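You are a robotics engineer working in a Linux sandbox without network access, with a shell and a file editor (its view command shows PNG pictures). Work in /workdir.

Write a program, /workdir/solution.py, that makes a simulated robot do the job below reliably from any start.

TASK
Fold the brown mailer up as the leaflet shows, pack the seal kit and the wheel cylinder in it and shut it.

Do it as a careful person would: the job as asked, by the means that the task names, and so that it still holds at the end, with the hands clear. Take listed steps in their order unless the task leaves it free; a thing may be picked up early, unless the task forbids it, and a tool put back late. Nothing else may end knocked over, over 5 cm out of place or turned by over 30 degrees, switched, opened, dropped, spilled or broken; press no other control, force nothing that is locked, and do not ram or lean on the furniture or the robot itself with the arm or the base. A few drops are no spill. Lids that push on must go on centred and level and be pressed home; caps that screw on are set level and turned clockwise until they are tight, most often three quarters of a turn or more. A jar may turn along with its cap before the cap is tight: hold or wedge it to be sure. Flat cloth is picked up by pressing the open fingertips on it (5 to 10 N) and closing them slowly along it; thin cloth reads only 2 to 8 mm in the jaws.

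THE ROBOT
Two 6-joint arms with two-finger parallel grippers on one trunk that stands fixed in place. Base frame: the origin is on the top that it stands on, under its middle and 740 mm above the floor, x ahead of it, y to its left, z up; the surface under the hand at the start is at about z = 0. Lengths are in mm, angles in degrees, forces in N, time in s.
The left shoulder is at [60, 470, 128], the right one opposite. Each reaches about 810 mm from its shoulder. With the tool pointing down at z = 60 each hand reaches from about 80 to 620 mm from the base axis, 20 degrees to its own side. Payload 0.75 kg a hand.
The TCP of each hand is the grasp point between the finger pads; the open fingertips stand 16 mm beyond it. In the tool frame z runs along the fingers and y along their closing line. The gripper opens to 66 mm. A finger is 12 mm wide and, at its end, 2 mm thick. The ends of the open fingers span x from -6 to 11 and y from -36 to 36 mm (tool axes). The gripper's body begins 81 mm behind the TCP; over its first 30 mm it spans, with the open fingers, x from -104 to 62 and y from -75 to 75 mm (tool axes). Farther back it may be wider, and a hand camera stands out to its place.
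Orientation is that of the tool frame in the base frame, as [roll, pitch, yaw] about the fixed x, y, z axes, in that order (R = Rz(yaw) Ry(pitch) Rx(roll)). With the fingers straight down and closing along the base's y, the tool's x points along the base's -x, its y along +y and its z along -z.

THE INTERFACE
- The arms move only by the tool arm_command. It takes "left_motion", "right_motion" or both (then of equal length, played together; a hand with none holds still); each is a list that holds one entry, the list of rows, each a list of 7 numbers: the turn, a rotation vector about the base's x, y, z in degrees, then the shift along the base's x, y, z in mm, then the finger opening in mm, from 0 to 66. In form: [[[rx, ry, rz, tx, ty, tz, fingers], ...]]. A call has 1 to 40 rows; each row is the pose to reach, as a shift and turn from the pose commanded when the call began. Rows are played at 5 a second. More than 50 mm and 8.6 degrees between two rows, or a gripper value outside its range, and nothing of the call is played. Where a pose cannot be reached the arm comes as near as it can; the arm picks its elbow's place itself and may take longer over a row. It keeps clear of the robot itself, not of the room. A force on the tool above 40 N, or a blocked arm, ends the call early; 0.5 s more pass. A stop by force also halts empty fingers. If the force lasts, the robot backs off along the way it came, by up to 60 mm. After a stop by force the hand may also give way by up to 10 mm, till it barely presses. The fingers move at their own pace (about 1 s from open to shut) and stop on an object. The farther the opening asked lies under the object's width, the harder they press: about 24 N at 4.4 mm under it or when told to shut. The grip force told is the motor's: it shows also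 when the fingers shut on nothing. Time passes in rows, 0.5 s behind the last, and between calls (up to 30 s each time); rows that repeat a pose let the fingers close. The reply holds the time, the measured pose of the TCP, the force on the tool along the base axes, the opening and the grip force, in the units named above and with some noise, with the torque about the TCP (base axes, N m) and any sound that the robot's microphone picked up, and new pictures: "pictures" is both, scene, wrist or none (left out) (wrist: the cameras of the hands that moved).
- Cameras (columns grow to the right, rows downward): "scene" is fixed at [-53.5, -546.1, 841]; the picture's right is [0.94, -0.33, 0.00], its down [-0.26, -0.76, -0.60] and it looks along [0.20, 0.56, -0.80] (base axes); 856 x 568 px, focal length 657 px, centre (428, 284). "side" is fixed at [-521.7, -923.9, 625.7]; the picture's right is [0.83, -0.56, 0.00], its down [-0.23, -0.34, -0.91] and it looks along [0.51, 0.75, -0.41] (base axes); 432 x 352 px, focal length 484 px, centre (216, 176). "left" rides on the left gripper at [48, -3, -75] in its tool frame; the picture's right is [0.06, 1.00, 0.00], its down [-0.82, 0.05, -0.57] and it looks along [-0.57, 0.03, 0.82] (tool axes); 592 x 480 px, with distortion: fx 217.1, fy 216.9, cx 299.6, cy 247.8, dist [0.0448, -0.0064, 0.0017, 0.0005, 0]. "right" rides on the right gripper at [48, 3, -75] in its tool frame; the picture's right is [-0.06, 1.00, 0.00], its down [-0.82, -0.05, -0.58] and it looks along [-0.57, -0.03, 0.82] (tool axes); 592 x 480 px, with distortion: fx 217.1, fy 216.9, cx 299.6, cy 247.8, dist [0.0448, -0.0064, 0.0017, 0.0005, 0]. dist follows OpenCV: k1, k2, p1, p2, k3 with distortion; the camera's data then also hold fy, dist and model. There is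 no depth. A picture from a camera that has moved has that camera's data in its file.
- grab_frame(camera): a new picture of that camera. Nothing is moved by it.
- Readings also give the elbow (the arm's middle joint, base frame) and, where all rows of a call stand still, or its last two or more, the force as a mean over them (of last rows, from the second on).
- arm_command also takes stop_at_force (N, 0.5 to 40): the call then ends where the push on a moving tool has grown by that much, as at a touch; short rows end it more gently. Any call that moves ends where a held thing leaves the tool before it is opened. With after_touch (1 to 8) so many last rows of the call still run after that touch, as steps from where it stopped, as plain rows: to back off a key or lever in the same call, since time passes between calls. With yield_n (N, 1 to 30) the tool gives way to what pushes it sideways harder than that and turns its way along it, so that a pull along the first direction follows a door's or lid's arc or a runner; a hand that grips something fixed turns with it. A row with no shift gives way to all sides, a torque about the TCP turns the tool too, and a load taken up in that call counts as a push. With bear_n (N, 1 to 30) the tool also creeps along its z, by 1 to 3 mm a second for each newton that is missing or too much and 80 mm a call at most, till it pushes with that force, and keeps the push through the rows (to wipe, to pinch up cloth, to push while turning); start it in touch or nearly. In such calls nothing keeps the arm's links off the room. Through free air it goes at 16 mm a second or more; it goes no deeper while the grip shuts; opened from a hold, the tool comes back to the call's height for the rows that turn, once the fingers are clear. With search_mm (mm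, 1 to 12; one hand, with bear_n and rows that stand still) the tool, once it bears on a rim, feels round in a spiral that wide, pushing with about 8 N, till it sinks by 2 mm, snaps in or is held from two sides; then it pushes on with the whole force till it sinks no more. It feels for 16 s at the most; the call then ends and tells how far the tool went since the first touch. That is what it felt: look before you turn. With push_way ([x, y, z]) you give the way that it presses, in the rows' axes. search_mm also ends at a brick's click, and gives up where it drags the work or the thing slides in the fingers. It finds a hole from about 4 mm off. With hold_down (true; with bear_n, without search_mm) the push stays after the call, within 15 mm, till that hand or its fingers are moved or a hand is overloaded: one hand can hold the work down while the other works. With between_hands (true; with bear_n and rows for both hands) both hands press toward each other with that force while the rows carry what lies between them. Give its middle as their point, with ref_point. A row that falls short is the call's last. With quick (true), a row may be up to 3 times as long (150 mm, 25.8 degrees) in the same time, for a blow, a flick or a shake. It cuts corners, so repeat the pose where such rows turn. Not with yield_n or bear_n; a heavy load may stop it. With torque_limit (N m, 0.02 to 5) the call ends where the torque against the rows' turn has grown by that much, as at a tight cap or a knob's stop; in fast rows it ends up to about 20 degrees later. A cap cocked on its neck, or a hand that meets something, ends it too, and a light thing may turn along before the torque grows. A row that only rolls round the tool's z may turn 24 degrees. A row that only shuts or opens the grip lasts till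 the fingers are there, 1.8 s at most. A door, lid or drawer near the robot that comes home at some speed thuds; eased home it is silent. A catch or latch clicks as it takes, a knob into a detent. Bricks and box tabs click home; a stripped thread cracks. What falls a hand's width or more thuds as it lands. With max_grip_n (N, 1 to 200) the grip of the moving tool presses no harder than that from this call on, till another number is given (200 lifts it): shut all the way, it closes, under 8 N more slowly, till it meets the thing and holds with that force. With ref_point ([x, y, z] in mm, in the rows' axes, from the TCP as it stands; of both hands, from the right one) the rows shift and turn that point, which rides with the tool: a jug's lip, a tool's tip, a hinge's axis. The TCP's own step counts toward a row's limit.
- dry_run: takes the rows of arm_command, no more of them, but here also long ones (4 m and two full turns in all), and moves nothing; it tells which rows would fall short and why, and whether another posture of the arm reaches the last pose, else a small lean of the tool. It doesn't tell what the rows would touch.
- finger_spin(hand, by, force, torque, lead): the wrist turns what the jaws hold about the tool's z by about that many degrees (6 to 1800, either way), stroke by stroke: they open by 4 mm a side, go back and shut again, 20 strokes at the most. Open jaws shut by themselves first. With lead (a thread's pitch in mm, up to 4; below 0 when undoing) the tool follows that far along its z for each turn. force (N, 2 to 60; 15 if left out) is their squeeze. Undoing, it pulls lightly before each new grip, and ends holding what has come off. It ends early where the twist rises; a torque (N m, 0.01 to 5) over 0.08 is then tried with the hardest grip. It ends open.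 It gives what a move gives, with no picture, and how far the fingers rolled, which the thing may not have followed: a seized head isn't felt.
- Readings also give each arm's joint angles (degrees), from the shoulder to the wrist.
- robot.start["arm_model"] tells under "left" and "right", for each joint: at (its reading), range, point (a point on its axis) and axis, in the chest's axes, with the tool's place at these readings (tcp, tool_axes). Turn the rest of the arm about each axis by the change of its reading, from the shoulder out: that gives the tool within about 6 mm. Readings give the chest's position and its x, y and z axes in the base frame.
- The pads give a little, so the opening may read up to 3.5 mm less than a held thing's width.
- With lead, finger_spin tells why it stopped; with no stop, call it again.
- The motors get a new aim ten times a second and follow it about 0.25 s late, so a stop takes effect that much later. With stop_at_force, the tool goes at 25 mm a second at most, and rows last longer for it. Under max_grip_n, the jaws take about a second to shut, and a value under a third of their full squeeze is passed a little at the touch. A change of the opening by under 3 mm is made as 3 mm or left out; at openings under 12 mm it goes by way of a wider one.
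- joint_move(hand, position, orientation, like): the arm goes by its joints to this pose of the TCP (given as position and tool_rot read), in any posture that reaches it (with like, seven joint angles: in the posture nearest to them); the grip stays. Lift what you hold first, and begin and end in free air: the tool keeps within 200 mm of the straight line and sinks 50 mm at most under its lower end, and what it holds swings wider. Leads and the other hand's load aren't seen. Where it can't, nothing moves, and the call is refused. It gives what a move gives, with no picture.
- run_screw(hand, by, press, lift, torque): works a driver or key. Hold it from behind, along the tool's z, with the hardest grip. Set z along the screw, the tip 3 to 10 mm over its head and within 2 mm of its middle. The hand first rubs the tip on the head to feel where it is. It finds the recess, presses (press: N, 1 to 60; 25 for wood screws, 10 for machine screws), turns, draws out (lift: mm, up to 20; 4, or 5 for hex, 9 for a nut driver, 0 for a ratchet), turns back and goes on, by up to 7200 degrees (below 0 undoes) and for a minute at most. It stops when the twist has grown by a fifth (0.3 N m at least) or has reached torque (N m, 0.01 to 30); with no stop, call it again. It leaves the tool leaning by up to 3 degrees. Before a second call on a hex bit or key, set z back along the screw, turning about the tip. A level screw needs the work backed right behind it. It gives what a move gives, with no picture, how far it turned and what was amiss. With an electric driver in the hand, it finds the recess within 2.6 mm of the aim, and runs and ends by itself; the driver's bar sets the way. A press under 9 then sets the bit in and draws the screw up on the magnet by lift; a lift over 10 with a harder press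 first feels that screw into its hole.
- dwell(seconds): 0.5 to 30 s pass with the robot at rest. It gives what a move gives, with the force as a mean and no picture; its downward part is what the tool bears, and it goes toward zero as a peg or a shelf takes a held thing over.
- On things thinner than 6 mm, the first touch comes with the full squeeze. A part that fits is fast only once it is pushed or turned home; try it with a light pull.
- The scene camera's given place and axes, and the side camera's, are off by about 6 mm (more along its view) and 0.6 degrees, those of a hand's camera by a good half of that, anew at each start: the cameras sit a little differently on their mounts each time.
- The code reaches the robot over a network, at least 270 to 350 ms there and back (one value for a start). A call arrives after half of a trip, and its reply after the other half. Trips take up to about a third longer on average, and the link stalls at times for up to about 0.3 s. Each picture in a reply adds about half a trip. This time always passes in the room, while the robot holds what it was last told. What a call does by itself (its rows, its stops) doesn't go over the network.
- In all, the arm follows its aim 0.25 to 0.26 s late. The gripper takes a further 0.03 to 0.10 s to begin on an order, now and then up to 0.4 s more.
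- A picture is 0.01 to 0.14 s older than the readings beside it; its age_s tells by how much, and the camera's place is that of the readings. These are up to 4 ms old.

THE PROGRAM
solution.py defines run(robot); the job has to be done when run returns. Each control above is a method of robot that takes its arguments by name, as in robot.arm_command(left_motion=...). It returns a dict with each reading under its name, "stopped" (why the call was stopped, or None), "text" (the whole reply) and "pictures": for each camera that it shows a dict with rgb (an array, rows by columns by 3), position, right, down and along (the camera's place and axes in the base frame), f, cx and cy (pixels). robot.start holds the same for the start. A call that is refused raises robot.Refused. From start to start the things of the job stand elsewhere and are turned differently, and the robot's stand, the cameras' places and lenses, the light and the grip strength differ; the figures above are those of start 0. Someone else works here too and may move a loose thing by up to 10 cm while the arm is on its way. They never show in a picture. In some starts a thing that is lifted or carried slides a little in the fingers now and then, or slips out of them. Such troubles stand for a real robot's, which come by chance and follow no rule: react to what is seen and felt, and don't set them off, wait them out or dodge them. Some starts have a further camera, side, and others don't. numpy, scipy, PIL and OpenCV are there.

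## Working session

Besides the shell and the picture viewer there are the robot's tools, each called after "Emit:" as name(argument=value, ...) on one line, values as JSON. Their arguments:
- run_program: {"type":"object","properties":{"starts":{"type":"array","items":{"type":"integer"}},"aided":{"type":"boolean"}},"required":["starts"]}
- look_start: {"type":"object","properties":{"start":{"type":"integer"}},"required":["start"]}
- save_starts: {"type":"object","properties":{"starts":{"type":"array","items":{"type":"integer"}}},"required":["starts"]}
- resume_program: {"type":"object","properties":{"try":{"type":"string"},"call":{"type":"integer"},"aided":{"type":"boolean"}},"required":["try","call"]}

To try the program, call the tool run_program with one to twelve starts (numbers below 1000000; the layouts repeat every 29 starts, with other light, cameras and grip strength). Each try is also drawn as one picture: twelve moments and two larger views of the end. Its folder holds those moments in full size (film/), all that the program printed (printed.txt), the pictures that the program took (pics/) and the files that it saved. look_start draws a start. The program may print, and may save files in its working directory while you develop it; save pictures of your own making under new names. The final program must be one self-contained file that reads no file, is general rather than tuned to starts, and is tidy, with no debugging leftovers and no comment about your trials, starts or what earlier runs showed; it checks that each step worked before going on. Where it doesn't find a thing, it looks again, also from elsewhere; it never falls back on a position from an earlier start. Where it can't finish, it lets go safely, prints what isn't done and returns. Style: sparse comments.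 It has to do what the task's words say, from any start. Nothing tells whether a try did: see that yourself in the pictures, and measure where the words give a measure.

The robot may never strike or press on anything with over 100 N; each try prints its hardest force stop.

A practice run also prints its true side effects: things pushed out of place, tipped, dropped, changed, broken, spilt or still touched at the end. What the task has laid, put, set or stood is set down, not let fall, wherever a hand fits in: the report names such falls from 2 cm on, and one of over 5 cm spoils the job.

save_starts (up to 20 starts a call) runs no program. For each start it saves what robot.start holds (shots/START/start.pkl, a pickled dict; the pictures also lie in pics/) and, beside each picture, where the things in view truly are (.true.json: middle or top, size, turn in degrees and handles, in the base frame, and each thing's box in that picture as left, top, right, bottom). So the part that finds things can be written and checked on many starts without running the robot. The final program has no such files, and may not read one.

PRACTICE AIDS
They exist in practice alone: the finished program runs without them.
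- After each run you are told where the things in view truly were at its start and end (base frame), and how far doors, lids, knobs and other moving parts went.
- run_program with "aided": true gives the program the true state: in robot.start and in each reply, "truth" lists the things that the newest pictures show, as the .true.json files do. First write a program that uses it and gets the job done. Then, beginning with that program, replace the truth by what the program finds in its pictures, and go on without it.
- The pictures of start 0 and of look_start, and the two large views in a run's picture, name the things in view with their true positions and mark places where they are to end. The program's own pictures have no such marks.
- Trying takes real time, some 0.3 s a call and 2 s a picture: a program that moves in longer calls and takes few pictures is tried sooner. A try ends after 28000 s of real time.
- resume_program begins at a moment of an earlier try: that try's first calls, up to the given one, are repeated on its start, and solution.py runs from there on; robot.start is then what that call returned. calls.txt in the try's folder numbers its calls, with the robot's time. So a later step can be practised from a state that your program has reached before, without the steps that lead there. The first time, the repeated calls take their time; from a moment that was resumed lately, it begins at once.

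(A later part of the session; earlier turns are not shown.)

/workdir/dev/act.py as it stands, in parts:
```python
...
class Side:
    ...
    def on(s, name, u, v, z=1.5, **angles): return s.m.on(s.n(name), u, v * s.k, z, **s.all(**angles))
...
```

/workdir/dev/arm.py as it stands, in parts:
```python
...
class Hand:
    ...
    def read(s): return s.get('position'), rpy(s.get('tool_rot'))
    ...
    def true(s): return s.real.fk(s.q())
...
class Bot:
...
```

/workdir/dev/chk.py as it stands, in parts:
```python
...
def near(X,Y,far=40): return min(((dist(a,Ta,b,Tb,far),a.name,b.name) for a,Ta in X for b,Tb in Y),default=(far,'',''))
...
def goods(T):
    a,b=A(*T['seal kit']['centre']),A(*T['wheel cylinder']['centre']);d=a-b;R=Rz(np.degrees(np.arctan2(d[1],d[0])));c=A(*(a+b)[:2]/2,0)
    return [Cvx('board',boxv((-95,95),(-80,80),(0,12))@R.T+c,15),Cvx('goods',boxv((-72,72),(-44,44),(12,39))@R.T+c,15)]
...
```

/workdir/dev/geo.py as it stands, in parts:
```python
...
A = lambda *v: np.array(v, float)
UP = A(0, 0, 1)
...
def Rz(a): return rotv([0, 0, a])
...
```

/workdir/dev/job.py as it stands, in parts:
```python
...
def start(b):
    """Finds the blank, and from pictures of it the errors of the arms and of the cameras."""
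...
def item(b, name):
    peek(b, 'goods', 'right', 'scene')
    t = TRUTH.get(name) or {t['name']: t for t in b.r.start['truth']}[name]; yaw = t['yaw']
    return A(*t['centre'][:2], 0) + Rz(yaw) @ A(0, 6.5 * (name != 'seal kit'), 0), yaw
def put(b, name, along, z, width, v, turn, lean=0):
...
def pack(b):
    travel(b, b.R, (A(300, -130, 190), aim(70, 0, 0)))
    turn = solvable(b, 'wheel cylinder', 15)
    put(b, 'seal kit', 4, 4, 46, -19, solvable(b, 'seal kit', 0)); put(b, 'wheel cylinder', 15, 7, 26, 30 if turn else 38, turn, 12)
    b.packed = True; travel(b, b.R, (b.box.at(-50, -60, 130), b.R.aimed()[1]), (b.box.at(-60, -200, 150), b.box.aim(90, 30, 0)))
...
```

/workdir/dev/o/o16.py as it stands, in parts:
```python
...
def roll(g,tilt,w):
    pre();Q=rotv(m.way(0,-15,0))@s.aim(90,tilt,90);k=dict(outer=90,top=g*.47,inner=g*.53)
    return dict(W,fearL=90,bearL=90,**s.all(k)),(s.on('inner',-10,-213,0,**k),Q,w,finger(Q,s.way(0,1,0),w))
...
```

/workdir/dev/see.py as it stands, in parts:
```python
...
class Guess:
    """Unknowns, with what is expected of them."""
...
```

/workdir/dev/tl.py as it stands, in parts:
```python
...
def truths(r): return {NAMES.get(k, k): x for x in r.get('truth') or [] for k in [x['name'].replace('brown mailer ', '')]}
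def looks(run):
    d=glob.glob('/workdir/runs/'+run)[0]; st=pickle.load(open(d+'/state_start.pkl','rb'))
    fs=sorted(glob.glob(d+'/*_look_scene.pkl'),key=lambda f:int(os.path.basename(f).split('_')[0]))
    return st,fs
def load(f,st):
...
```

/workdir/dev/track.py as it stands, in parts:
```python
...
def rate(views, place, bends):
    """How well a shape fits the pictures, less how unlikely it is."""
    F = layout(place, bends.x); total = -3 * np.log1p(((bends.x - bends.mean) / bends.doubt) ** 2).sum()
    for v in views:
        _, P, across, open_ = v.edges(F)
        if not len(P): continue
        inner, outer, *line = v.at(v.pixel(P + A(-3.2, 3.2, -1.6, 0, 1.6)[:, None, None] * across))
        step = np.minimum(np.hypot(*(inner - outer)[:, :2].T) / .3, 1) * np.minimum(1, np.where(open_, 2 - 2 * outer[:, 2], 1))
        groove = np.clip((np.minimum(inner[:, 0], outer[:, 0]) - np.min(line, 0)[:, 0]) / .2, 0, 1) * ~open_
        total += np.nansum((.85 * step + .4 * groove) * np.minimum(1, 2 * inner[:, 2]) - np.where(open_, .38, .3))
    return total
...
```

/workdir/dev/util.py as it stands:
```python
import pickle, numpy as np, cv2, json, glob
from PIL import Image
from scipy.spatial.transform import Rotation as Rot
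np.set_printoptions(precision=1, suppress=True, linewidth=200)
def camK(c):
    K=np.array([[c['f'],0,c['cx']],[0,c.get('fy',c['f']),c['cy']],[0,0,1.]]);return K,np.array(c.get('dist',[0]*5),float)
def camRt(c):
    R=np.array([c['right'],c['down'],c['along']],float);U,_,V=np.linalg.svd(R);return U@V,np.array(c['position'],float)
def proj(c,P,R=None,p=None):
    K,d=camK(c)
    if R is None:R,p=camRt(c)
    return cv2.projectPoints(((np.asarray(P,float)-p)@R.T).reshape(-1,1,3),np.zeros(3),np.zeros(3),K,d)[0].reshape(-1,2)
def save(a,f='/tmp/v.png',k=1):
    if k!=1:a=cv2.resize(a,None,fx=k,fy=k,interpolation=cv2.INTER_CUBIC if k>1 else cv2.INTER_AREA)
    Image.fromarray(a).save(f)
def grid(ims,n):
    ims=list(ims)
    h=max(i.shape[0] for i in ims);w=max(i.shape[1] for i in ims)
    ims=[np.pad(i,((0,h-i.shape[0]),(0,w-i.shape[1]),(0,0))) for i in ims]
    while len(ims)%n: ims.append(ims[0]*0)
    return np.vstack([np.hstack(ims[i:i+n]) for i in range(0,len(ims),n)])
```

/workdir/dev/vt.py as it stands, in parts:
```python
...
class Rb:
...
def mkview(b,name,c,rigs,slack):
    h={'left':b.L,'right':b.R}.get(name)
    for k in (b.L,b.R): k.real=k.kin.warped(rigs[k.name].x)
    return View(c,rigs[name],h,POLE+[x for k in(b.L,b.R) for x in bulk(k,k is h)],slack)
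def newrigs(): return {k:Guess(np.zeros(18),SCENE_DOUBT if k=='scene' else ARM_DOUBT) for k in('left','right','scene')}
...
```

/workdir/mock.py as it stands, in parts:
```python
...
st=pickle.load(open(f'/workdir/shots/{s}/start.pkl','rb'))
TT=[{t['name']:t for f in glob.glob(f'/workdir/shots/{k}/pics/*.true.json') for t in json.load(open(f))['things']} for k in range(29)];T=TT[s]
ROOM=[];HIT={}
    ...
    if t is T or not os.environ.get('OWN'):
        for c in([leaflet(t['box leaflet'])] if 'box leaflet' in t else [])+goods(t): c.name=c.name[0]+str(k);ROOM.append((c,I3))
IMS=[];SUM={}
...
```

View /tmp/v.png

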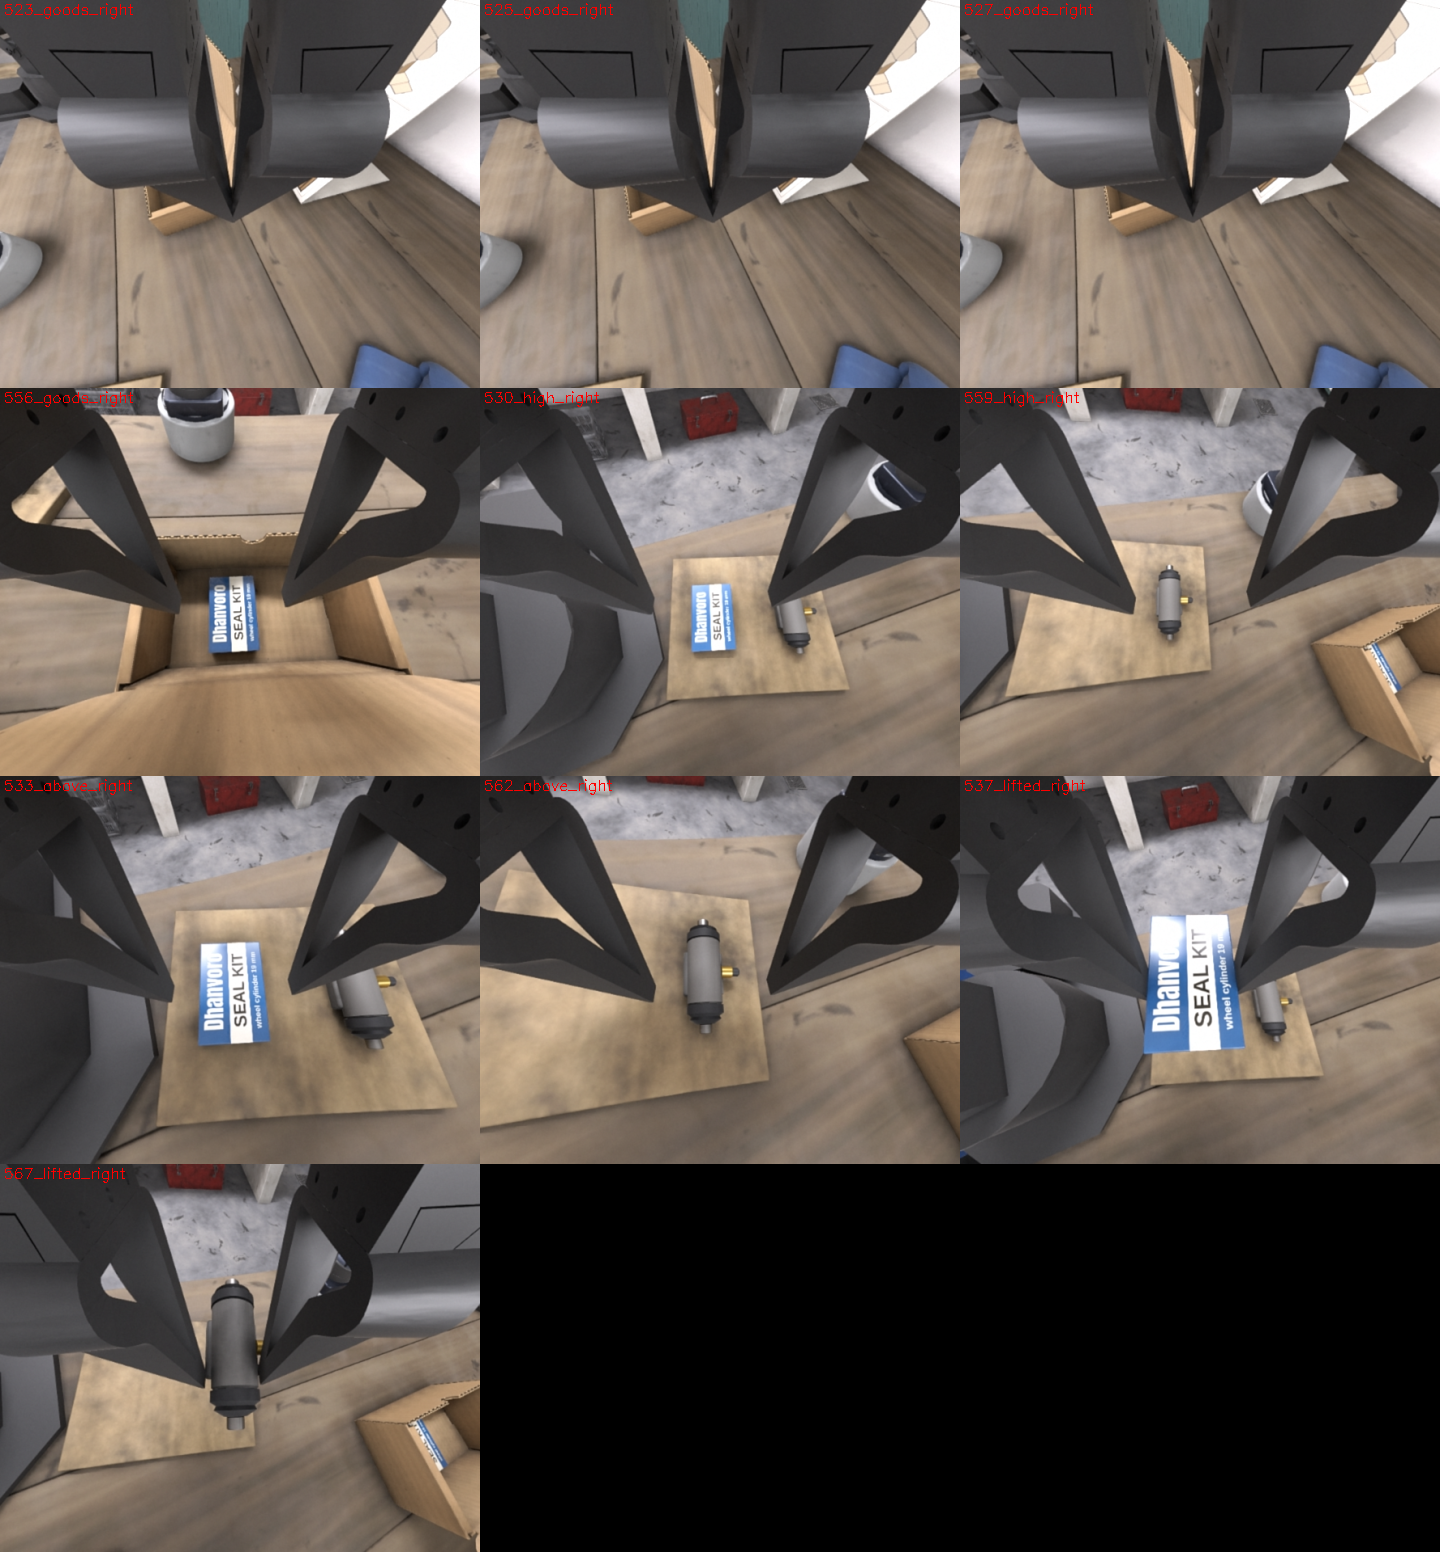

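```bash
cd /workdir/dev; python3 - <<'E'
from util import *
ims=[]
for k in range(29):
    T={t['name']:t for f in glob.glob(f'/workdir/shots/{k}/pics/*.true.json') for t in json.load(open(f))['things']}
    print(k,*[('%s %s %d'%(n[:1],[int(x) for x in T[n]['centre'][:2]],T[n]['yaw'])) for n in ('seal kit','wheel cylinder') if n in T],[(n,[int(x) for x in T[n]['centre'][:2]]) for n in T if 'mailer' not in n and n not in('seal kit','wheel cylinder','box leaflet')], {tuple(T[n]['size']) for n in ('seal kit','wheel cylinder') if n in T}-{(72,46,16),(86,42,26)} or '')
    st=pickle.load(open(f'/workdir/shots/{k}/start.pkl','rb')); c0=np.mean([T[n]['centre'] for n in ('seal kit','wheel cylinder') if n in T],0); best=None
    g=np.stack(np.meshgrid(np.arange(-100,100.),-np.arange(-100,100.)),-1).reshape(-1,2); P=np.c_[g+c0[:2],np.full(len(g),26)]
    for n,c in st['pictures'].items():
        if n=='left': continue
        q=proj(c,P).reshape(200,200,2); h,w=c['rgb'].shape[:2]; ok=((q[...,0]>0)&(q[...,0]<w)&(q[...,1]>0)&(q[...,1]<(h if n!='right' else h*.6))).mean()*(1 if n=='scene' else .6)
        if best is None or ok>best[0]: best=ok,cv2.remap(c['rgb'],np.float32(q),None,cv2.INTER_CUBIC),n
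    im=best[1]; cv2.putText(im,'%d %s'%(k,best[2]),(3,14),0,.5,(255,0,0)); ims.append(im)
save(grid(ims,8))
E
```

```text
0 s [77, -302] 164 w [104, -210] 164 [('blue shorts', [345, -374])] 
1 s [81, -169] 28 w [125, -255] 28 [('goods board', [102, -209])] 
2 s [109, -222] -90 w [13, -222] -90 [('goods board', [64, -222])] 
3 s [18, -189] 84 w [114, -199] 84 [] 
4 s [127, -276] -163 w [99, -184] -163 [('goods board', [114, -233])] 
5 s [154, -167] -58 w [73, -218] -58 [] 
6 s [134, -272] -115 w [47, -232] -115 [('blue shorts', [345, -374])] 
7 s [56, -274] -164 w [29, -182] -164 [] 
8 s [138, -207] -108 w [47, -177] -108 [('goods board', [95, -192])] 
9 s [113, -164] 24 w [152, -252] 24 [('blue shorts', [345, -374])] 
10 s [102, -274] -140 w [41, -200] -141 [('blue shorts', [345, -374])] 
11 s [152, -196] -101 w [58, -178] -101 [('blue shorts', [295, -374]), ('goods board', [108, -187])] 
12 s [49, -219] 38 w [108, -294] 38 [('blue shorts', [346, -374])] 
13 s [91, -275] 166 w [114, -182] 166 [('blue shorts', [345, -374]), ('goods board', [102, -232])] 
14 s [151, -272] -100 w [56, -255] -100 [('blue shorts', [345, -374]), ('goods board', [106, -264])] 
15 s [196, -218] -103 w [102, -196] -103 [('goods board', [152, -208])] 
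16 s [25, -247] 81 w [119, -262] 81 [] 
17 s [137, -206] -97 w [42, -194] -97 [] 
18 s [71, -216] 14 w [94, -310] 14 [] 
19 s [93, -268] -177 w [88, -172] -177 [] 
20 s [92, -315] 158 w [127, -225] 158 [('blue shorts', [345, -424])] 
21 s [139, -255] 178 w [143, -159] 178 [('goods board', [141, -210])] 
22 s [176, -163] 109 w [266, -131] 109 [('goods board', [218, -148])] 
23 s [128, -182] 1 w [129, -278] 1 [('blue shorts', [346, -374])] 
24 s [140, -204] -107 w [48, -176] -107 [('goods board', [97, -191])] 
25 s [60, -222] 35 w [115, -301] 35 [('blue shorts', [346, -374]), ('goods board', [86, -259])] 
26 s [39, -245] 174 w [49, -150] 174 [('blue shorts', [345, -374])] 
27 s [144, -224] -104 w [51, -201] -104 [('goods board', [101, -213])] 
28 s [126, -186] -17 w [98, -277] -17 [('blue shorts', [346, -374]), ('goods board', [113, -229])] 
```

View /tmp/v.png

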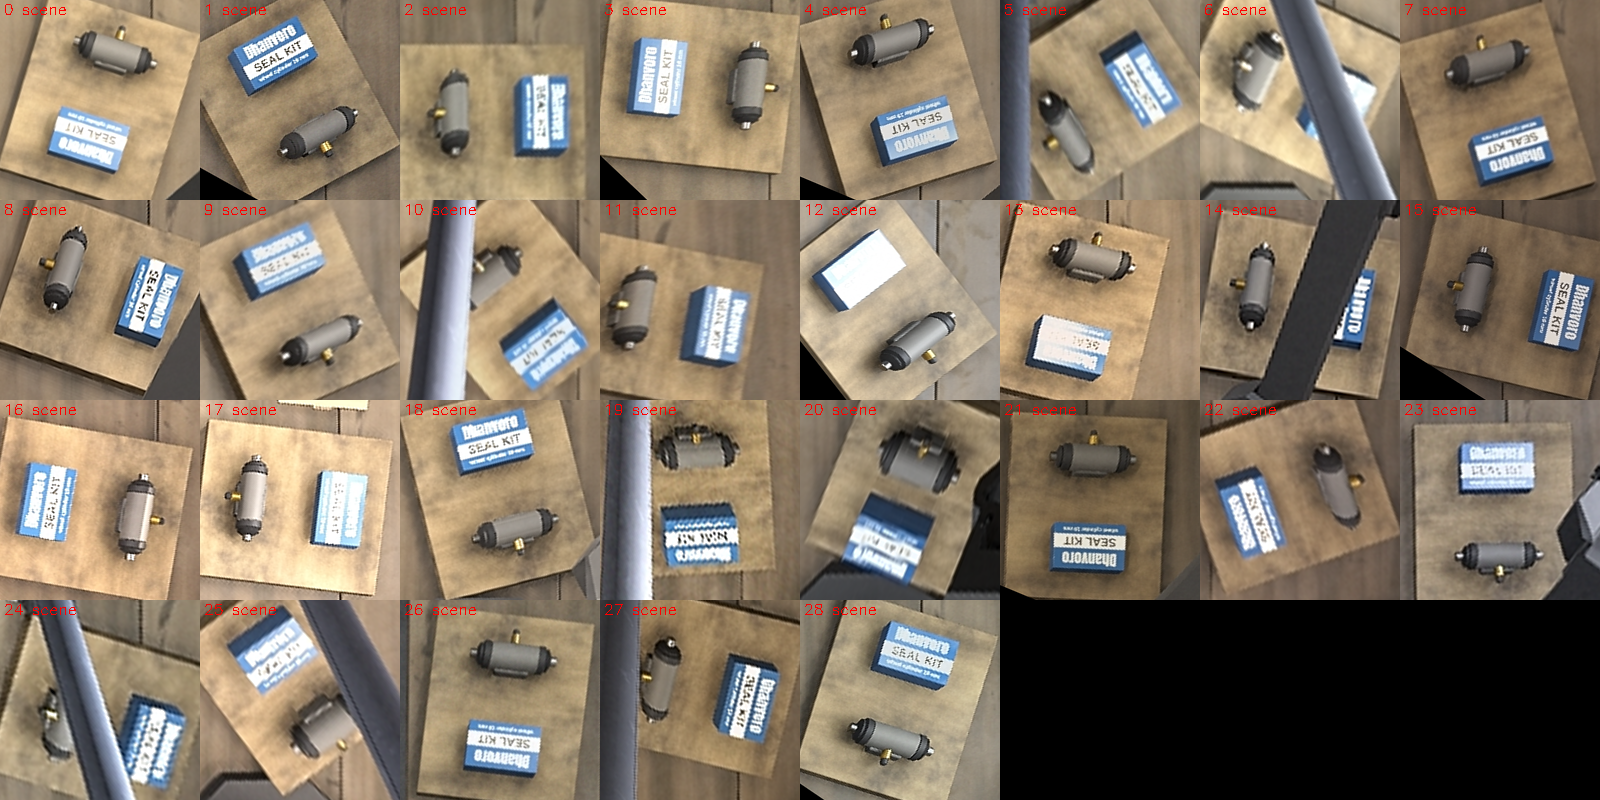

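```bash
cd /workdir/dev; cat > goods.py <<'E'
KIT, CYLINDER = 'seal kit', 'wheel cylinder'
OUTLINE = {KIT: (72, 46, 16), CYLINDER: (70, 26, 13)}
def plan(v, img, centre, yaw, half, mm):
    """A picture as seen from above on the level of centre, turned by yaw."""
    R = Rz(yaw); H = v.M.T @ np.c_[R[:, :2] * mm, centre - R @ A(half, half, 0) * mm - v.p]
    return cv2.warpPerspective(img, H, (2 * half + 1,) * 2, flags=cv2.INTER_LINEAR | cv2.WARP_INVERSE_MAP, borderValue=np.nan)
def spot(v, name, near, reach, yaws, mm):
    """Looks for a patch of the thing's size that is less brown than all round it. near is on the level that it lies on. Returns fit, place and yaw."""
    length, width, height = OUTLINE[name]; centre = near + height * UP; half = int((reach + 60) / mm); found = []
    for yaw in yaws:
        warm = plan(v, v.img[..., 1], centre, yaw, half, mm); seen = np.float32(np.isfinite(warm)); warm = cv2.blur(np.nan_to_num(warm, nan=-9), (3, 3)) if mm < 2 else np.nan_to_num(warm, nan=-9)
        seen = cv2.erode(seen, None); wood = cv2.morphologyEx(warm, cv2.MORPH_CLOSE, np.ones((int(70 / mm) | 1,) * 2)); cool = np.clip((wood - warm - .2) / .5, 0, 1) * seen
        def mean(l, w, du=0, dv=0):
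            size = int(l / mm) | 1, int(w / mm) | 1; share = cv2.blur(seen, size)
            return np.roll(np.where(share > .4, cv2.blur(cool, size) / (share + 1e-6), np.nan), (-round(dv / mm), -round(du / mm)), (0, 1))
        sides = np.array([mean(length, 8, 0, k * (width / 2 + 4)) for k in (-1, 1)] + [mean(8, width, k * (length / 2 + 4)) for k in (-1, 1)])
        fit = np.nan_to_num(mean(length, width) - .6 * sides.mean(0) - .4 * sides.max(0))[(edge := int(60 / mm)):-edge, edge:-edge]; i, j = np.unravel_index(fit.argmax(), fit.shape)
        found.append((fit[i, j], near + Rz(yaw) @ A(j + edge - half, i + edge - half, 0) * mm, yaw))
    return max(found, key=lambda k: k[0])
def locate(v, name, near, reach, levels=(12, 0)):
    """The place and yaw of a thing in a picture, or None."""
    _, p, yaw = spot(v, name, A(*near[:2], levels[0]), reach, range(0, 180, 10), 2.5); ray = p + OUTLINE[name][2] * UP - v.p
    fit, p, yaw = max(((fit - .04 * k, *rest) for k, z in enumerate(levels) for fit, *rest in [spot(v, name, p + ray * (z - p[2]) / ray[2], 6, yaw + np.arange(-8, 9, 2), 1)]), key=lambda k: k[0])
    return fit, p, yaw
E
cat > x7.py <<'E'
from tl import *
exec(open('/workdir/dev/goods.py').read())
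def err(t,name,p,yaw):
    c=A(*t['centre'][:2],0)+Rz(t['yaw'])@A(0,6.5*(name!=KIT),0); e=(p-c)@Rz(t['yaw']); return '%5.0f%5.0f z%2d a%4.0f'%(*e[:2],p[2],(yaw-t['yaw']+90)%180-90)
if 's' in sys.argv[1]:
  for k in range(29):
    T={t['name']:t for f in glob.glob(f'/workdir/shots/{k}/pics/*.true.json') for t in json.load(open(f))['things']}; st=pickle.load(open(f'/workdir/shots/{k}/start.pkl','rb')); b=Bot(Rb(st)); v=mkview(b,'scene',st['pictures']['scene'],newrigs(),(1,1)); t0=time.time()
    print(k,*['| %.2f %s'%(r[0],err(T[n],n,*r[1:])) for n in OUTLINE for r in [locate(v,n,A(150,-170,0),260)]],'%.2f'%(time.time()-t0))
if 'w' in sys.argv[1]:
  for run in('080_start58','080_start51'):
    st,_=looks(run); T=None
    for f in sorted(sum([glob.glob('/workdir/runs/%s/*_%s_right.pkl'%(run,k)) for k in('goods','high','above','lifted')],[])):
        r,last=pickle.load(open(f,'rb')); b=Bot(Rb(dict(last,arm_model=st['arm_model']))); rigs={k:Guess(x,1e-3) for k,x in st['rigs'].items()}; v=mkview(b,'right',r['pictures']['right'],rigs,(1,1)); T=truths(r)
        lv=lambda n:(T[n]['foot_top_z'][0],) if n in T and 'lifted' in f else (12,0)
        print(os.path.basename(f),*['| %.2f %s'%(r[0],err(T[n],n,*r[1:]) if n in T else r[1]) for n in OUTLINE for r in [locate(v,n,A(150,-170,0),260,lv(n))]])
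E
python3 x7.py sw
```

```text
0 | 0.59     0   -6 z12 a   0 | 0.68    -1   -7 z12 a  -2 0.30
1 | 0.50    -2  -85 z12 a  26 | 0.31   253  324 z12 a  10 0.31
2 | 0.53    13  -95 z12 a -28 | 0.56    12   -4 z12 a   0 0.31
3 | 0.58    19  -93 z12 a  22 | 0.52    20   -5 z12 a  -2 0.18
4 | 0.55    -7 -106 z12 a  31 | 0.59    -9  -17 z12 a  -1 0.17
5 | 0.59   195  -28 z12 a -42 | 0.58   181  141 z12 a -84 0.15
6 | 0.59    -8 -101 z12 a  31 | 0.55    -6   -9 z12 a   7 0.16
7 | 0.55     4  -85 z12 a -22 | 0.52     2    2 z12 a   2 0.22
8 | 0.59   108  146 z12 a   2 | 0.56   -19   -0 z12 a  -2 0.21
9 | 0.45     0  -94 z12 a -26 | 0.52     4   -3 z12 a   2 0.16
10 | 0.67   -21   15 z12 a  88 | 0.61  -146  238 z12 a   1 0.20
11 | 0.51    21 -114 z12 a  17 | 0.64   108  166 z12 a -45 0.20
12 | 0.44   -13  -89 z12 a  24 | 0.73   122 -126 z12 a   4 0.20
13 | 0.35    12 -268 z12 a  26 | 0.25  -107 -198 z12 a  32 0.18
14 | 0.12  -257  -78 z12 a  28 | 0.57   -40  335 z12 a -88 0.17
15 | 0.53    -5  -77 z12 a -27 | 0.59    -5   15 z12 a  -1 0.17
16 | 0.55   -11  -85 z12 a  27 | 0.59   -10    4 z12 a  -1 0.17
17 | 0.60     4   -9 z12 a   1 | 0.59     5   -7 z12 a  -1 0.18
18 | 0.51     6  -82 z12 a -24 | 0.59     7   11 z12 a   0 0.20
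19 | 0.55  -132   63 z12 a  59 | 0.61  -195  104 z12 a  39 0.16
20 | 0.60    -2  -96 z12 a  10 | 0.60  -208   11 z12 a  58 0.23
21 | 0.57    11    0 z12 a   0 | 0.60     9   -0 z12 a   0 0.24
22 | 0.56  -183    7 z12 a -47 | 0.66  -155   21 z12 a -67 0.25
23 | 0.45    -5  -16 z12 a -13 | 0.51   262  -25 z12 a  -5 0.27
24 | 0.42   164   42 z12 a  11 | 0.64    65  273 z12 a -29 0.29
25 | 0.49    -6  -79 z12 a   3 | 0.37    -7    4 z12 a   3 0.30
26 | 0.56    -8  -90 z12 a -26 | 0.63    -9   -2 z12 a   0 0.29
27 | 0.59    86  115 z12 a   8 | 0.66    15  248 z12 a -32 0.29
28 | 0.27   -11  246 z12 a  35 | 0.60     3    2 z12 a  -1 0.30
523_goods_right.pkl | 0.29  -296 -135 z12 a   4 | 0.53  -306  -34 z 0 a   4
525_goods_right.pkl | 0.29  -299 -136 z12 a   2 | 0.53  -301  -37 z12 a   2
527_goods_right.pkl | 0.29  -298 -136 z12 a   2 | 0.53  -300  -37 z12 a   4
530_high_right.pkl | 0.76     1   -1 z12 a   2 | 0.60    -4    5 z12 a  32
533_above_right.pkl | 0.83     1   -1 z12 a   0 | 0.33     1  100 z12 a   0
537_lifted_right.pkl | 0.34   -12    1 z136 a   4 | 0.48   -12   49 z12 a   6
556_goods_right.pkl | 0.77    -0    0 z12 a   2 | 0.36   -98 -279 z12 a  18
559_high_right.pkl | 0.50   173  250 z12 a  12 | 0.72   -98 -313 z 0 a  18
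562_above_right.pkl | 0.51   174  249 z12 a  10 | 0.61     2   -1 z12 a   0
567_lifted_right.pkl | 0.57   139  243 z 3 a  54 | 0.34    86    6 z130 a  31
675_goods_right.pkl | 0.52     1  -87 z12 a -20 | 0.64     1    2 z12 a  -1
677_goods_right.pkl | 0.52     1  -87 z12 a -20 | 0.63     1    2 z12 a  -1
679_goods_right.pkl | 0.52     1  -87 z12 a -20 | 0.63     0    3 z12 a   1
682_high_right.pkl | 0.76     1    3 z12 a  -2 | 0.63    -7    7 z12 a  21
685_above_right.pkl | 0.82     1    4 z12 a   0 | 0.35    16  103 z12 a  -7
690_lifted_right.pkl | 0.44    -3   -1 z127 a -16 | 0.46    91   37 z12 a  -9
709_goods_right.pkl | 0.76     2    1 z12 a   2 | 0.37   152  -88 z12 a -83
712_high_right.pkl | 0.70     3    2 z12 a  -2 | 0.63     0    3 z12 a  -1
717_above_right.pkl | 0.50    21  177 z12 a  88 | 0.56     1    3 z12 a   1
722_lifted_right.pkl | 0.31    36   62 z 3 a -54 | 0.28   -15    4 z128 a  23
```

```bash
cd /workdir/dev; cat > x8.py <<'E'
from tl import *
exec(open('/workdir/dev/goods.py').read()); ims=[]
def add(v,c):
    rgb=plan(v,np.float32(v.rgb),c,0,150,2); w=plan(v,v.img[...,1],c,0,150,2); l=plan(v,v.img[...,0],c,0,150,2)
    ims.append(np.vstack([np.uint8(np.nan_to_num(rgb)),cv2.applyColorMap(np.uint8(np.clip(np.nan_to_num(w,nan=-9)*100+50,0,255)),cv2.COLORMAP_TURBO)[...,::-1]]))
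    print(np.nanpercentile(w,(2,10,30,50,70,90,98)).round(2)*10)
for run,n in(('080_start58','530_high'),('080_start58','559_high'),('080_start51','675_goods')):
    st,_=looks(run); r,last=pickle.load(open('/workdir/runs/%s/%s_right.pkl'%(run,n),'rb')); b=Bot(Rb(dict(last,arm_model=st['arm_model']))); rigs={k:Guess(x,1e-3) for k,x in st['rigs'].items()}; add(mkview(b,'right',r['pictures']['right'],rigs,(1,1)),A(150,-200,25))
for k in(1,13):
    st=pickle.load(open(f'/workdir/shots/{k}/start.pkl','rb')); b=Bot(Rb(st)); add(mkview(b,'scene',st['pictures']['scene'],newrigs(),(1,1)),A(150,-200,25))
util.save(util.grid(ims,5))
E
python3 x8.py
```

```text
[-2.8 -0.8 -0.4  4.8  6.   7.6  8.7]
[-0.9 -0.7  4.8  5.7  6.7 10.3 12.4]
[-8.7  6.2  8.1  8.7  9.2 10.6 11.1]
[-12.    1.    6.3   7.1   7.7   9.6  10.2]
[-7.7  1.4  8.3  9.2  9.9 11.7 15.3]
```

View /tmp/v.png

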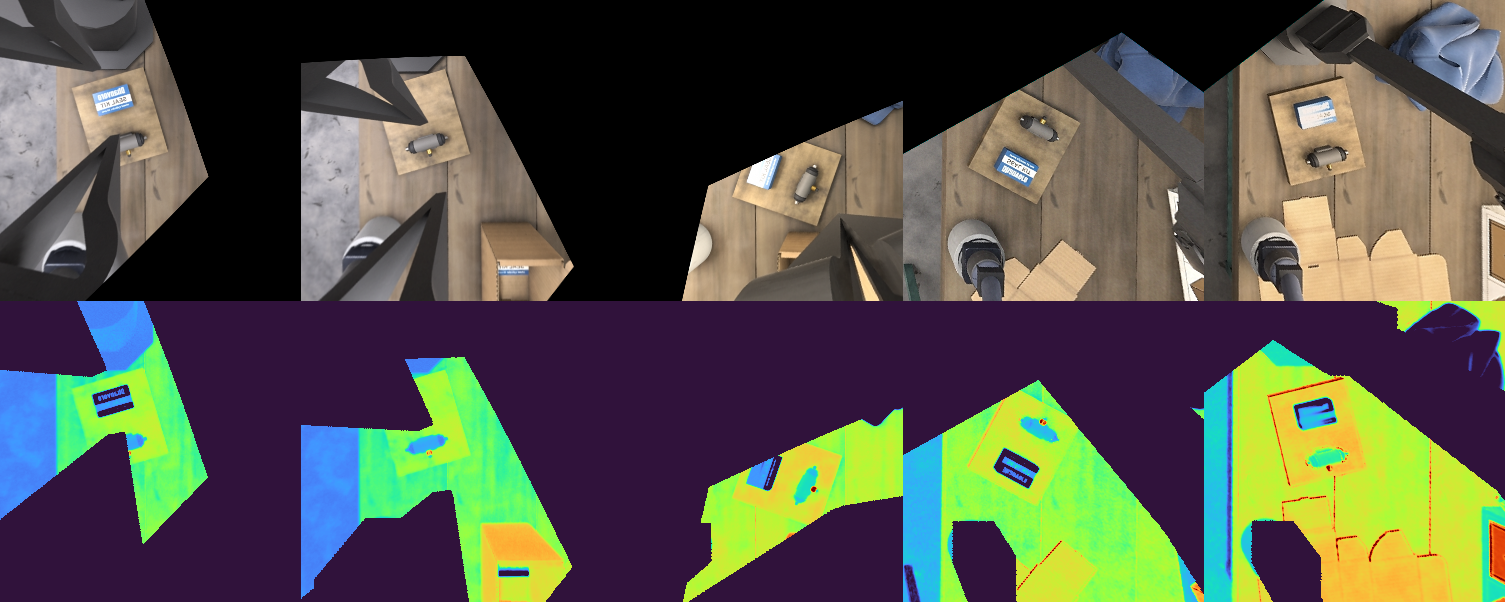

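```bash
cd /workdir/dev; cat > goods.py <<'E'
KIT, CYLINDER = 'seal kit', 'wheel cylinder'
OUTLINE = {KIT: (72, 46, 16), CYLINDER: (72, 27, 13)}
def warmth(v, centre, yaw, half, mm):
    """How brown a picture is, as seen from above on the level of centre, turned by yaw."""
    R = Rz(yaw); H = v.M.T @ np.c_[R[:, :2] * mm, centre - R @ A(half, half, 0) * mm - v.p]
    return cv2.warpPerspective(v.img[..., 1], H, (2 * half + 1,) * 2, flags=cv2.INTER_LINEAR | cv2.WARP_INVERSE_MAP, borderValue=np.nan)
def locate(v, name, near, reach, levels=(12, 0)):
    """Looks for a patch of the thing's size that is less brown than the wood round it. Returns its place, on the level that it lies on, and its yaw."""
    length, width, height = OUTLINE[name]; half = int(reach + 50); found = []
    for rank, z in enumerate(levels):
        warm = cv2.blur(warmth(v, A(*near[:2], z + height), 0, half, 1), (3, 3)); seen = np.isfinite(warm)
        if seen.sum() < 3000: continue
        for cut in np.percentile(warm[seen], 70) - A(.2, .35, .5, .65):
            cool = cv2.morphologyEx(np.uint8(warm < cut), cv2.MORPH_OPEN, cv2.getStructuringElement(cv2.MORPH_ELLIPSE, (13, 13)))
            for c in cv2.findContours(cool, cv2.RETR_EXTERNAL, cv2.CHAIN_APPROX_NONE)[0]:
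                M = cv2.moments(c)
                if not .6 < M['m00'] / length / width < 1.5: continue
                yaw = np.degrees(np.arctan2(2 * M['mu11'], M['mu20'] - M['mu02'])) / 2; P = c[:, 0] @ Rz(yaw)[:2, :2]; size = np.ptp(P, axis=0) + 1
                cropped = cv2.dilate(np.uint8(~seen), np.ones((7, 7)))[c[:, 0, 1], c[:, 0, 0]].mean()
                misfit = np.hypot(*(size - (length, width)) / (12, 6)) + 5 * max(0, .86 - M['m00'] / size.prod()) + 5 * cropped + .2 * rank
                found.append((misfit, A(near[0] - half + M['m10'] / M['m00'], near[1] - half + M['m01'] / M['m00'], z), yaw))
    return min(found, key=lambda k: k[0], default=(9, A(0,0,0), 0))
E
sed -i 's/A(150,-170,0),260/A(150,-170,0),240/' x7.py; python3 x7.py sw
```

```text
0 | 9.00   157 -269 z 0 a  16 | 3.31  -349   38 z12 a -58 0.06
1 | 9.00     8  187 z 0 a -28 | 9.00     9  277 z 0 a -28 0.01
2 | 2.82   221 -183 z 0 a -88 | 2.34   223  -97 z12 a -88 0.06
3 | 9.00   186   38 z 0 a -84 | 9.00   186  128 z 0 a -84 0.01
4 | 9.00    41 -301 z 0 a -17 | 9.00    41 -211 z 0 a -17 0.01
5 | 4.28    16    8 z 0 a  -1 | 2.88     8   98 z12 a  -3 0.07
6 | 9.88   107  101 z12 a  48 | 9.00  -190 -147 z 0 a -65 0.06
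7 | 9.00   -22 -279 z 0 a -16 | 9.00   -22 -189 z 0 a -16 0.06
8 | 9.00  -154 -195 z 0 a -72 | 9.00  -154 -106 z 0 a -72 0.06
9 | 9.00   -37  196 z 0 a -24 | 9.00   -36  286 z 0 a -24 0.06
10 | 9.00   -98 -275 z 0 a -40 | 2.67    -5 -284 z12 a  45 0.07
11 | 9.00  -163 -187 z 0 a -79 | 9.00  -164  -97 z 0 a -79 0.06
12 | 9.00    96  203 z 0 a -38 | 9.00    96  292 z 0 a -38 0.01
13 | 9.00   155 -245 z 0 a  14 | 9.00   155 -156 z 0 a  14 0.06
14 | 9.00  -242 -196 z 0 a -80 | 9.00  -241 -106 z 0 a -80 0.06
15 | 9.00  -168 -240 z 0 a -77 | 9.00  -168 -150 z 0 a -77 0.01
16 | 9.00   240   63 z 0 a -81 | 9.00   240  152 z 0 a -81 0.06
17 | 9.00  -188 -161 z 0 a -83 | 9.00  -187  -72 z 0 a -83 0.01
18 | 9.00   -17  227 z 0 a -14 | 3.57   321  -99 z12 a -87 0.06
19 | 9.00    79 -272 z 0 a  -3 | 9.00    79 -183 z 0 a  -3 0.07
20 | 9.00   203 -258 z 0 a  22 | 9.00   202 -168 z 0 a  22 0.06
21 | 9.00   148 -250 z 0 a   2 | 9.00   148 -160 z 0 a   2 0.02
22 | 1.88     7    4 z12 a   1 | 1.53   -11   -1 z 0 a   2 0.07
23 | 9.00  -125  184 z 0 a  -1 | 5.30  -255  -42 z12 a  87 0.06
24 | 6.47   210   92 z12 a  35 | 4.23   213  179 z12 a  28 0.07
25 | 11.88    26 -240 z 0 a  85 | 9.00    78  306 z 0 a -35 0.07
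26 | 9.00    64 -240 z 0 a   6 | 9.00    64 -151 z 0 a   6 0.01
27 | 10.77   -10 -246 z12 a  28 | 3.82   237  -27 z 0 a  10 0.07
28 | 9.00  -175  141 z 0 a  17 | 9.00  -175  230 z 0 a  17 0.02
523_goods_right.pkl | 9.00   157 -269 z 0 a  16 | 9.00   158 -180 z 0 a  16
525_goods_right.pkl | 9.00   157 -269 z 0 a  16 | 9.00   158 -180 z 0 a  16
527_goods_right.pkl | 9.00   157 -269 z 0 a  16 | 9.00   158 -180 z 0 a  16
530_high_right.pkl | 4.99   -10   -1 z12 a -49 | 8.43   -10   88 z12 a -48
533_above_right.pkl | 9.00   157 -269 z 0 a  16 | 9.00   158 -180 z 0 a  16
537_lifted_right.pkl | 9.00   158 -270 z 0 a  16 | 3.98   -17   50 z12 a   8
556_goods_right.pkl | 9.00   274   35 z 0 a   0 | 9.00   158 -180 z 0 a  16
559_high_right.pkl | 9.00   274   35 z 0 a   0 | 9.00   158 -180 z 0 a  16
562_above_right.pkl | 9.00   274   35 z 0 a   0 | 9.00   158 -180 z 0 a  16
567_lifted_right.pkl | 9.00   274   35 z 0 a   0 | 9.00   162 -179 z 0 a  17
675_goods_right.pkl | 9.00   213  110 z 0 a  70 | 9.00   235  171 z 0 a  63
677_goods_right.pkl | 9.00   213  110 z 0 a  70 | 9.00   235  171 z 0 a  63
679_goods_right.pkl | 9.00   213  110 z 0 a  70 | 9.00   235  171 z 0 a  63
682_high_right.pkl | 9.00   213  110 z 0 a  70 | 9.00   235  171 z 0 a  63
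685_above_right.pkl | 9.00   213  110 z 0 a  70 | 9.00   235  171 z 0 a  63
690_lifted_right.pkl | 9.00   214  112 z 0 a  70 | 9.00   235  171 z 0 a  63
709_goods_right.pkl | 9.00   272   36 z 0 a  -2 | 9.00   235  171 z 0 a  63
712_high_right.pkl | 9.00   272   36 z 0 a  -2 | 9.00   235  171 z 0 a  63
717_above_right.pkl | 9.00   272   36 z 0 a  -2 | 9.00   235  171 z 0 a  63
722_lifted_right.pkl | 9.00   272   36 z 0 a  -2 | 9.00   236  172 z 0 a  63
```

```bash
cd /workdir/dev; sed -i 's/cv2.blur(warmth(v, A(\*near\[:2\], z + height), 0, half, 1), (3, 3))/cv2.GaussianBlur(warmth(v, A(*near[:2], z + height), 0, half, 1), (5, 5), 0)/' goods.py; python3 x7.py sw
```

```text
0 | 1.20     0   -6 z12 a  -1 | 0.87    -0   -8 z12 a  -1 0.07
1 | 1.54    -6    4 z12 a   2 | 1.38     0    5 z12 a  -1 0.08
2 | 2.49    17   -8 z12 a  -2 | 1.59    13   -3 z12 a  -2 0.07
3 | 1.90    17   -1 z12 a  -2 | 1.88    20   -5 z12 a  -2 0.08
4 | 1.76    -2  -14 z12 a   1 | 1.24    -9  -17 z12 a   2 0.07
5 | 1.78     2   -3 z12 a   0 | 4.37    17 -101 z12 a -30 0.07
6 | 2.75    -2  -89 z 0 a   4 | 1.22    -7   -8 z12 a   3 0.07
7 | 1.85     5    4 z12 a   3 | 1.46     3    3 z12 a   2 0.07
8 | 5.44  -192 -281 z 0 a  13 | 1.24   -19   -0 z12 a  -0 0.06
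9 | 1.94    -5   -4 z12 a   3 | 1.68     4   -3 z12 a   2 0.06
10 | 4.64    67  148 z 0 a  78 | 3.99   101   43 z12 a  50 0.07
11 | 2.37    22 -112 z12 a  -5 | 2.58    19  -19 z12 a  -4 0.07
12 | 1.49   -16    2 z12 a  -1 | 1.88   -11   -1 z12 a  -3 0.07
13 | 2.21    20    8 z12 a   4 | 1.33  -240 -344 z 0 a -76 0.07
14 | 9.00  -242 -196 z 0 a -80 | 2.86    -9   -5 z12 a  -6 0.06
15 | 1.77    -3   13 z12 a  -1 | 1.33    -4   14 z12 a  -1 0.06
16 | 1.33   -10    7 z12 a  -1 | 0.93   -10    2 z12 a  -1 0.06
17 | 1.03     6   -9 z12 a   1 | 1.43     4   -3 z 0 a  -0 0.07
18 | 1.76     4   10 z12 a   2 | 1.35     8   12 z12 a   1 0.06
19 | 7.51    92    1 z12 a  90 | 3.23   -22   75 z12 a -82 0.07
20 | 1.93    -1  -91 z12 a   1 | 2.59    -2    5 z12 a  -0 0.06
21 | 1.85    12    0 z12 a   2 | 1.33    10    1 z12 a   0 0.06
22 | 1.61     7    4 z12 a   1 | 1.12     0    3 z12 a   2 0.07
23 | 1.60    -5  -16 z12 a   1 | 3.83   -13  -12 z12 a  11 0.06
24 | 9.00  -154 -194 z 0 a -73 | 9.00  -154 -104 z 0 a -73 0.05
25 | 1.91     8  -81 z12 a  -2 | 2.22     8    2 z12 a  -2 0.08
26 | 1.50    -7    1 z12 a   1 | 1.00    -8   -4 z12 a  -1 0.07
27 | 4.68   -15   -4 z12 a  11 | 3.82   236  -27 z 0 a  10 0.07
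28 | 2.06   245  182 z12 a  13 | 1.20     2    2 z12 a   2 0.07
523_goods_right.pkl | 9.00   157 -269 z 0 a  16 | 4.49  -307  -31 z12 a -12
525_goods_right.pkl | 9.00   157 -269 z 0 a  16 | 4.44  -307  -31 z12 a -12
527_goods_right.pkl | 9.00   157 -269 z 0 a  16 | 4.35  -307  -31 z12 a -12
530_high_right.pkl | 0.77     2   -0 z12 a   0 | 0.40     3  101 z12 a  -0
533_above_right.pkl | 0.62     2   -1 z12 a   0 | 0.81     0  101 z12 a  -3
537_lifted_right.pkl | 9.00   158 -270 z 0 a  16 | 6.38   189  153 z12 a -24
556_goods_right.pkl | 0.23    -1    0 z12 a  -1 | 7.26   168  -86 z12 a  41
559_high_right.pkl | 3.30   176  248 z 0 a -16 | 0.97     2   -1 z12 a  -1
562_above_right.pkl | 3.19   177  247 z 0 a -17 | 1.14     4   -1 z12 a  -1
567_lifted_right.pkl | 5.15   188  416 z 3 a  -5 | 4.72     6   -1 z130 a  -3
675_goods_right.pkl | 3.05     3  -86 z 0 a   7 | 1.00     1    2 z12 a  -0
677_goods_right.pkl | 3.05     3  -86 z 0 a   7 | 1.00     1    2 z12 a  -0
679_goods_right.pkl | 3.04     3  -86 z 0 a   7 | 0.98     1    2 z12 a  -0
682_high_right.pkl | 0.60     1    4 z12 a  -1 | 9.00   235  171 z 0 a  63
685_above_right.pkl | 0.48     1    4 z12 a  -1 | 2.74   -26  159 z 0 a -14
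690_lifted_right.pkl | 3.46     0    4 z127 a  -2 | 9.00   235  171 z 0 a  63
709_goods_right.pkl | 0.25     1    1 z12 a   0 | 3.99    16  -74 z12 a -11
712_high_right.pkl | 1.25     1   -8 z 0 a  -1 | 0.97     1    3 z12 a  -0
717_above_right.pkl | 2.50    22  177 z12 a -65 | 1.47     2    2 z12 a  -1
722_lifted_right.pkl | 8.44    -7  156 z 3 a -68 | 4.23     3    2 z128 a  -0
```

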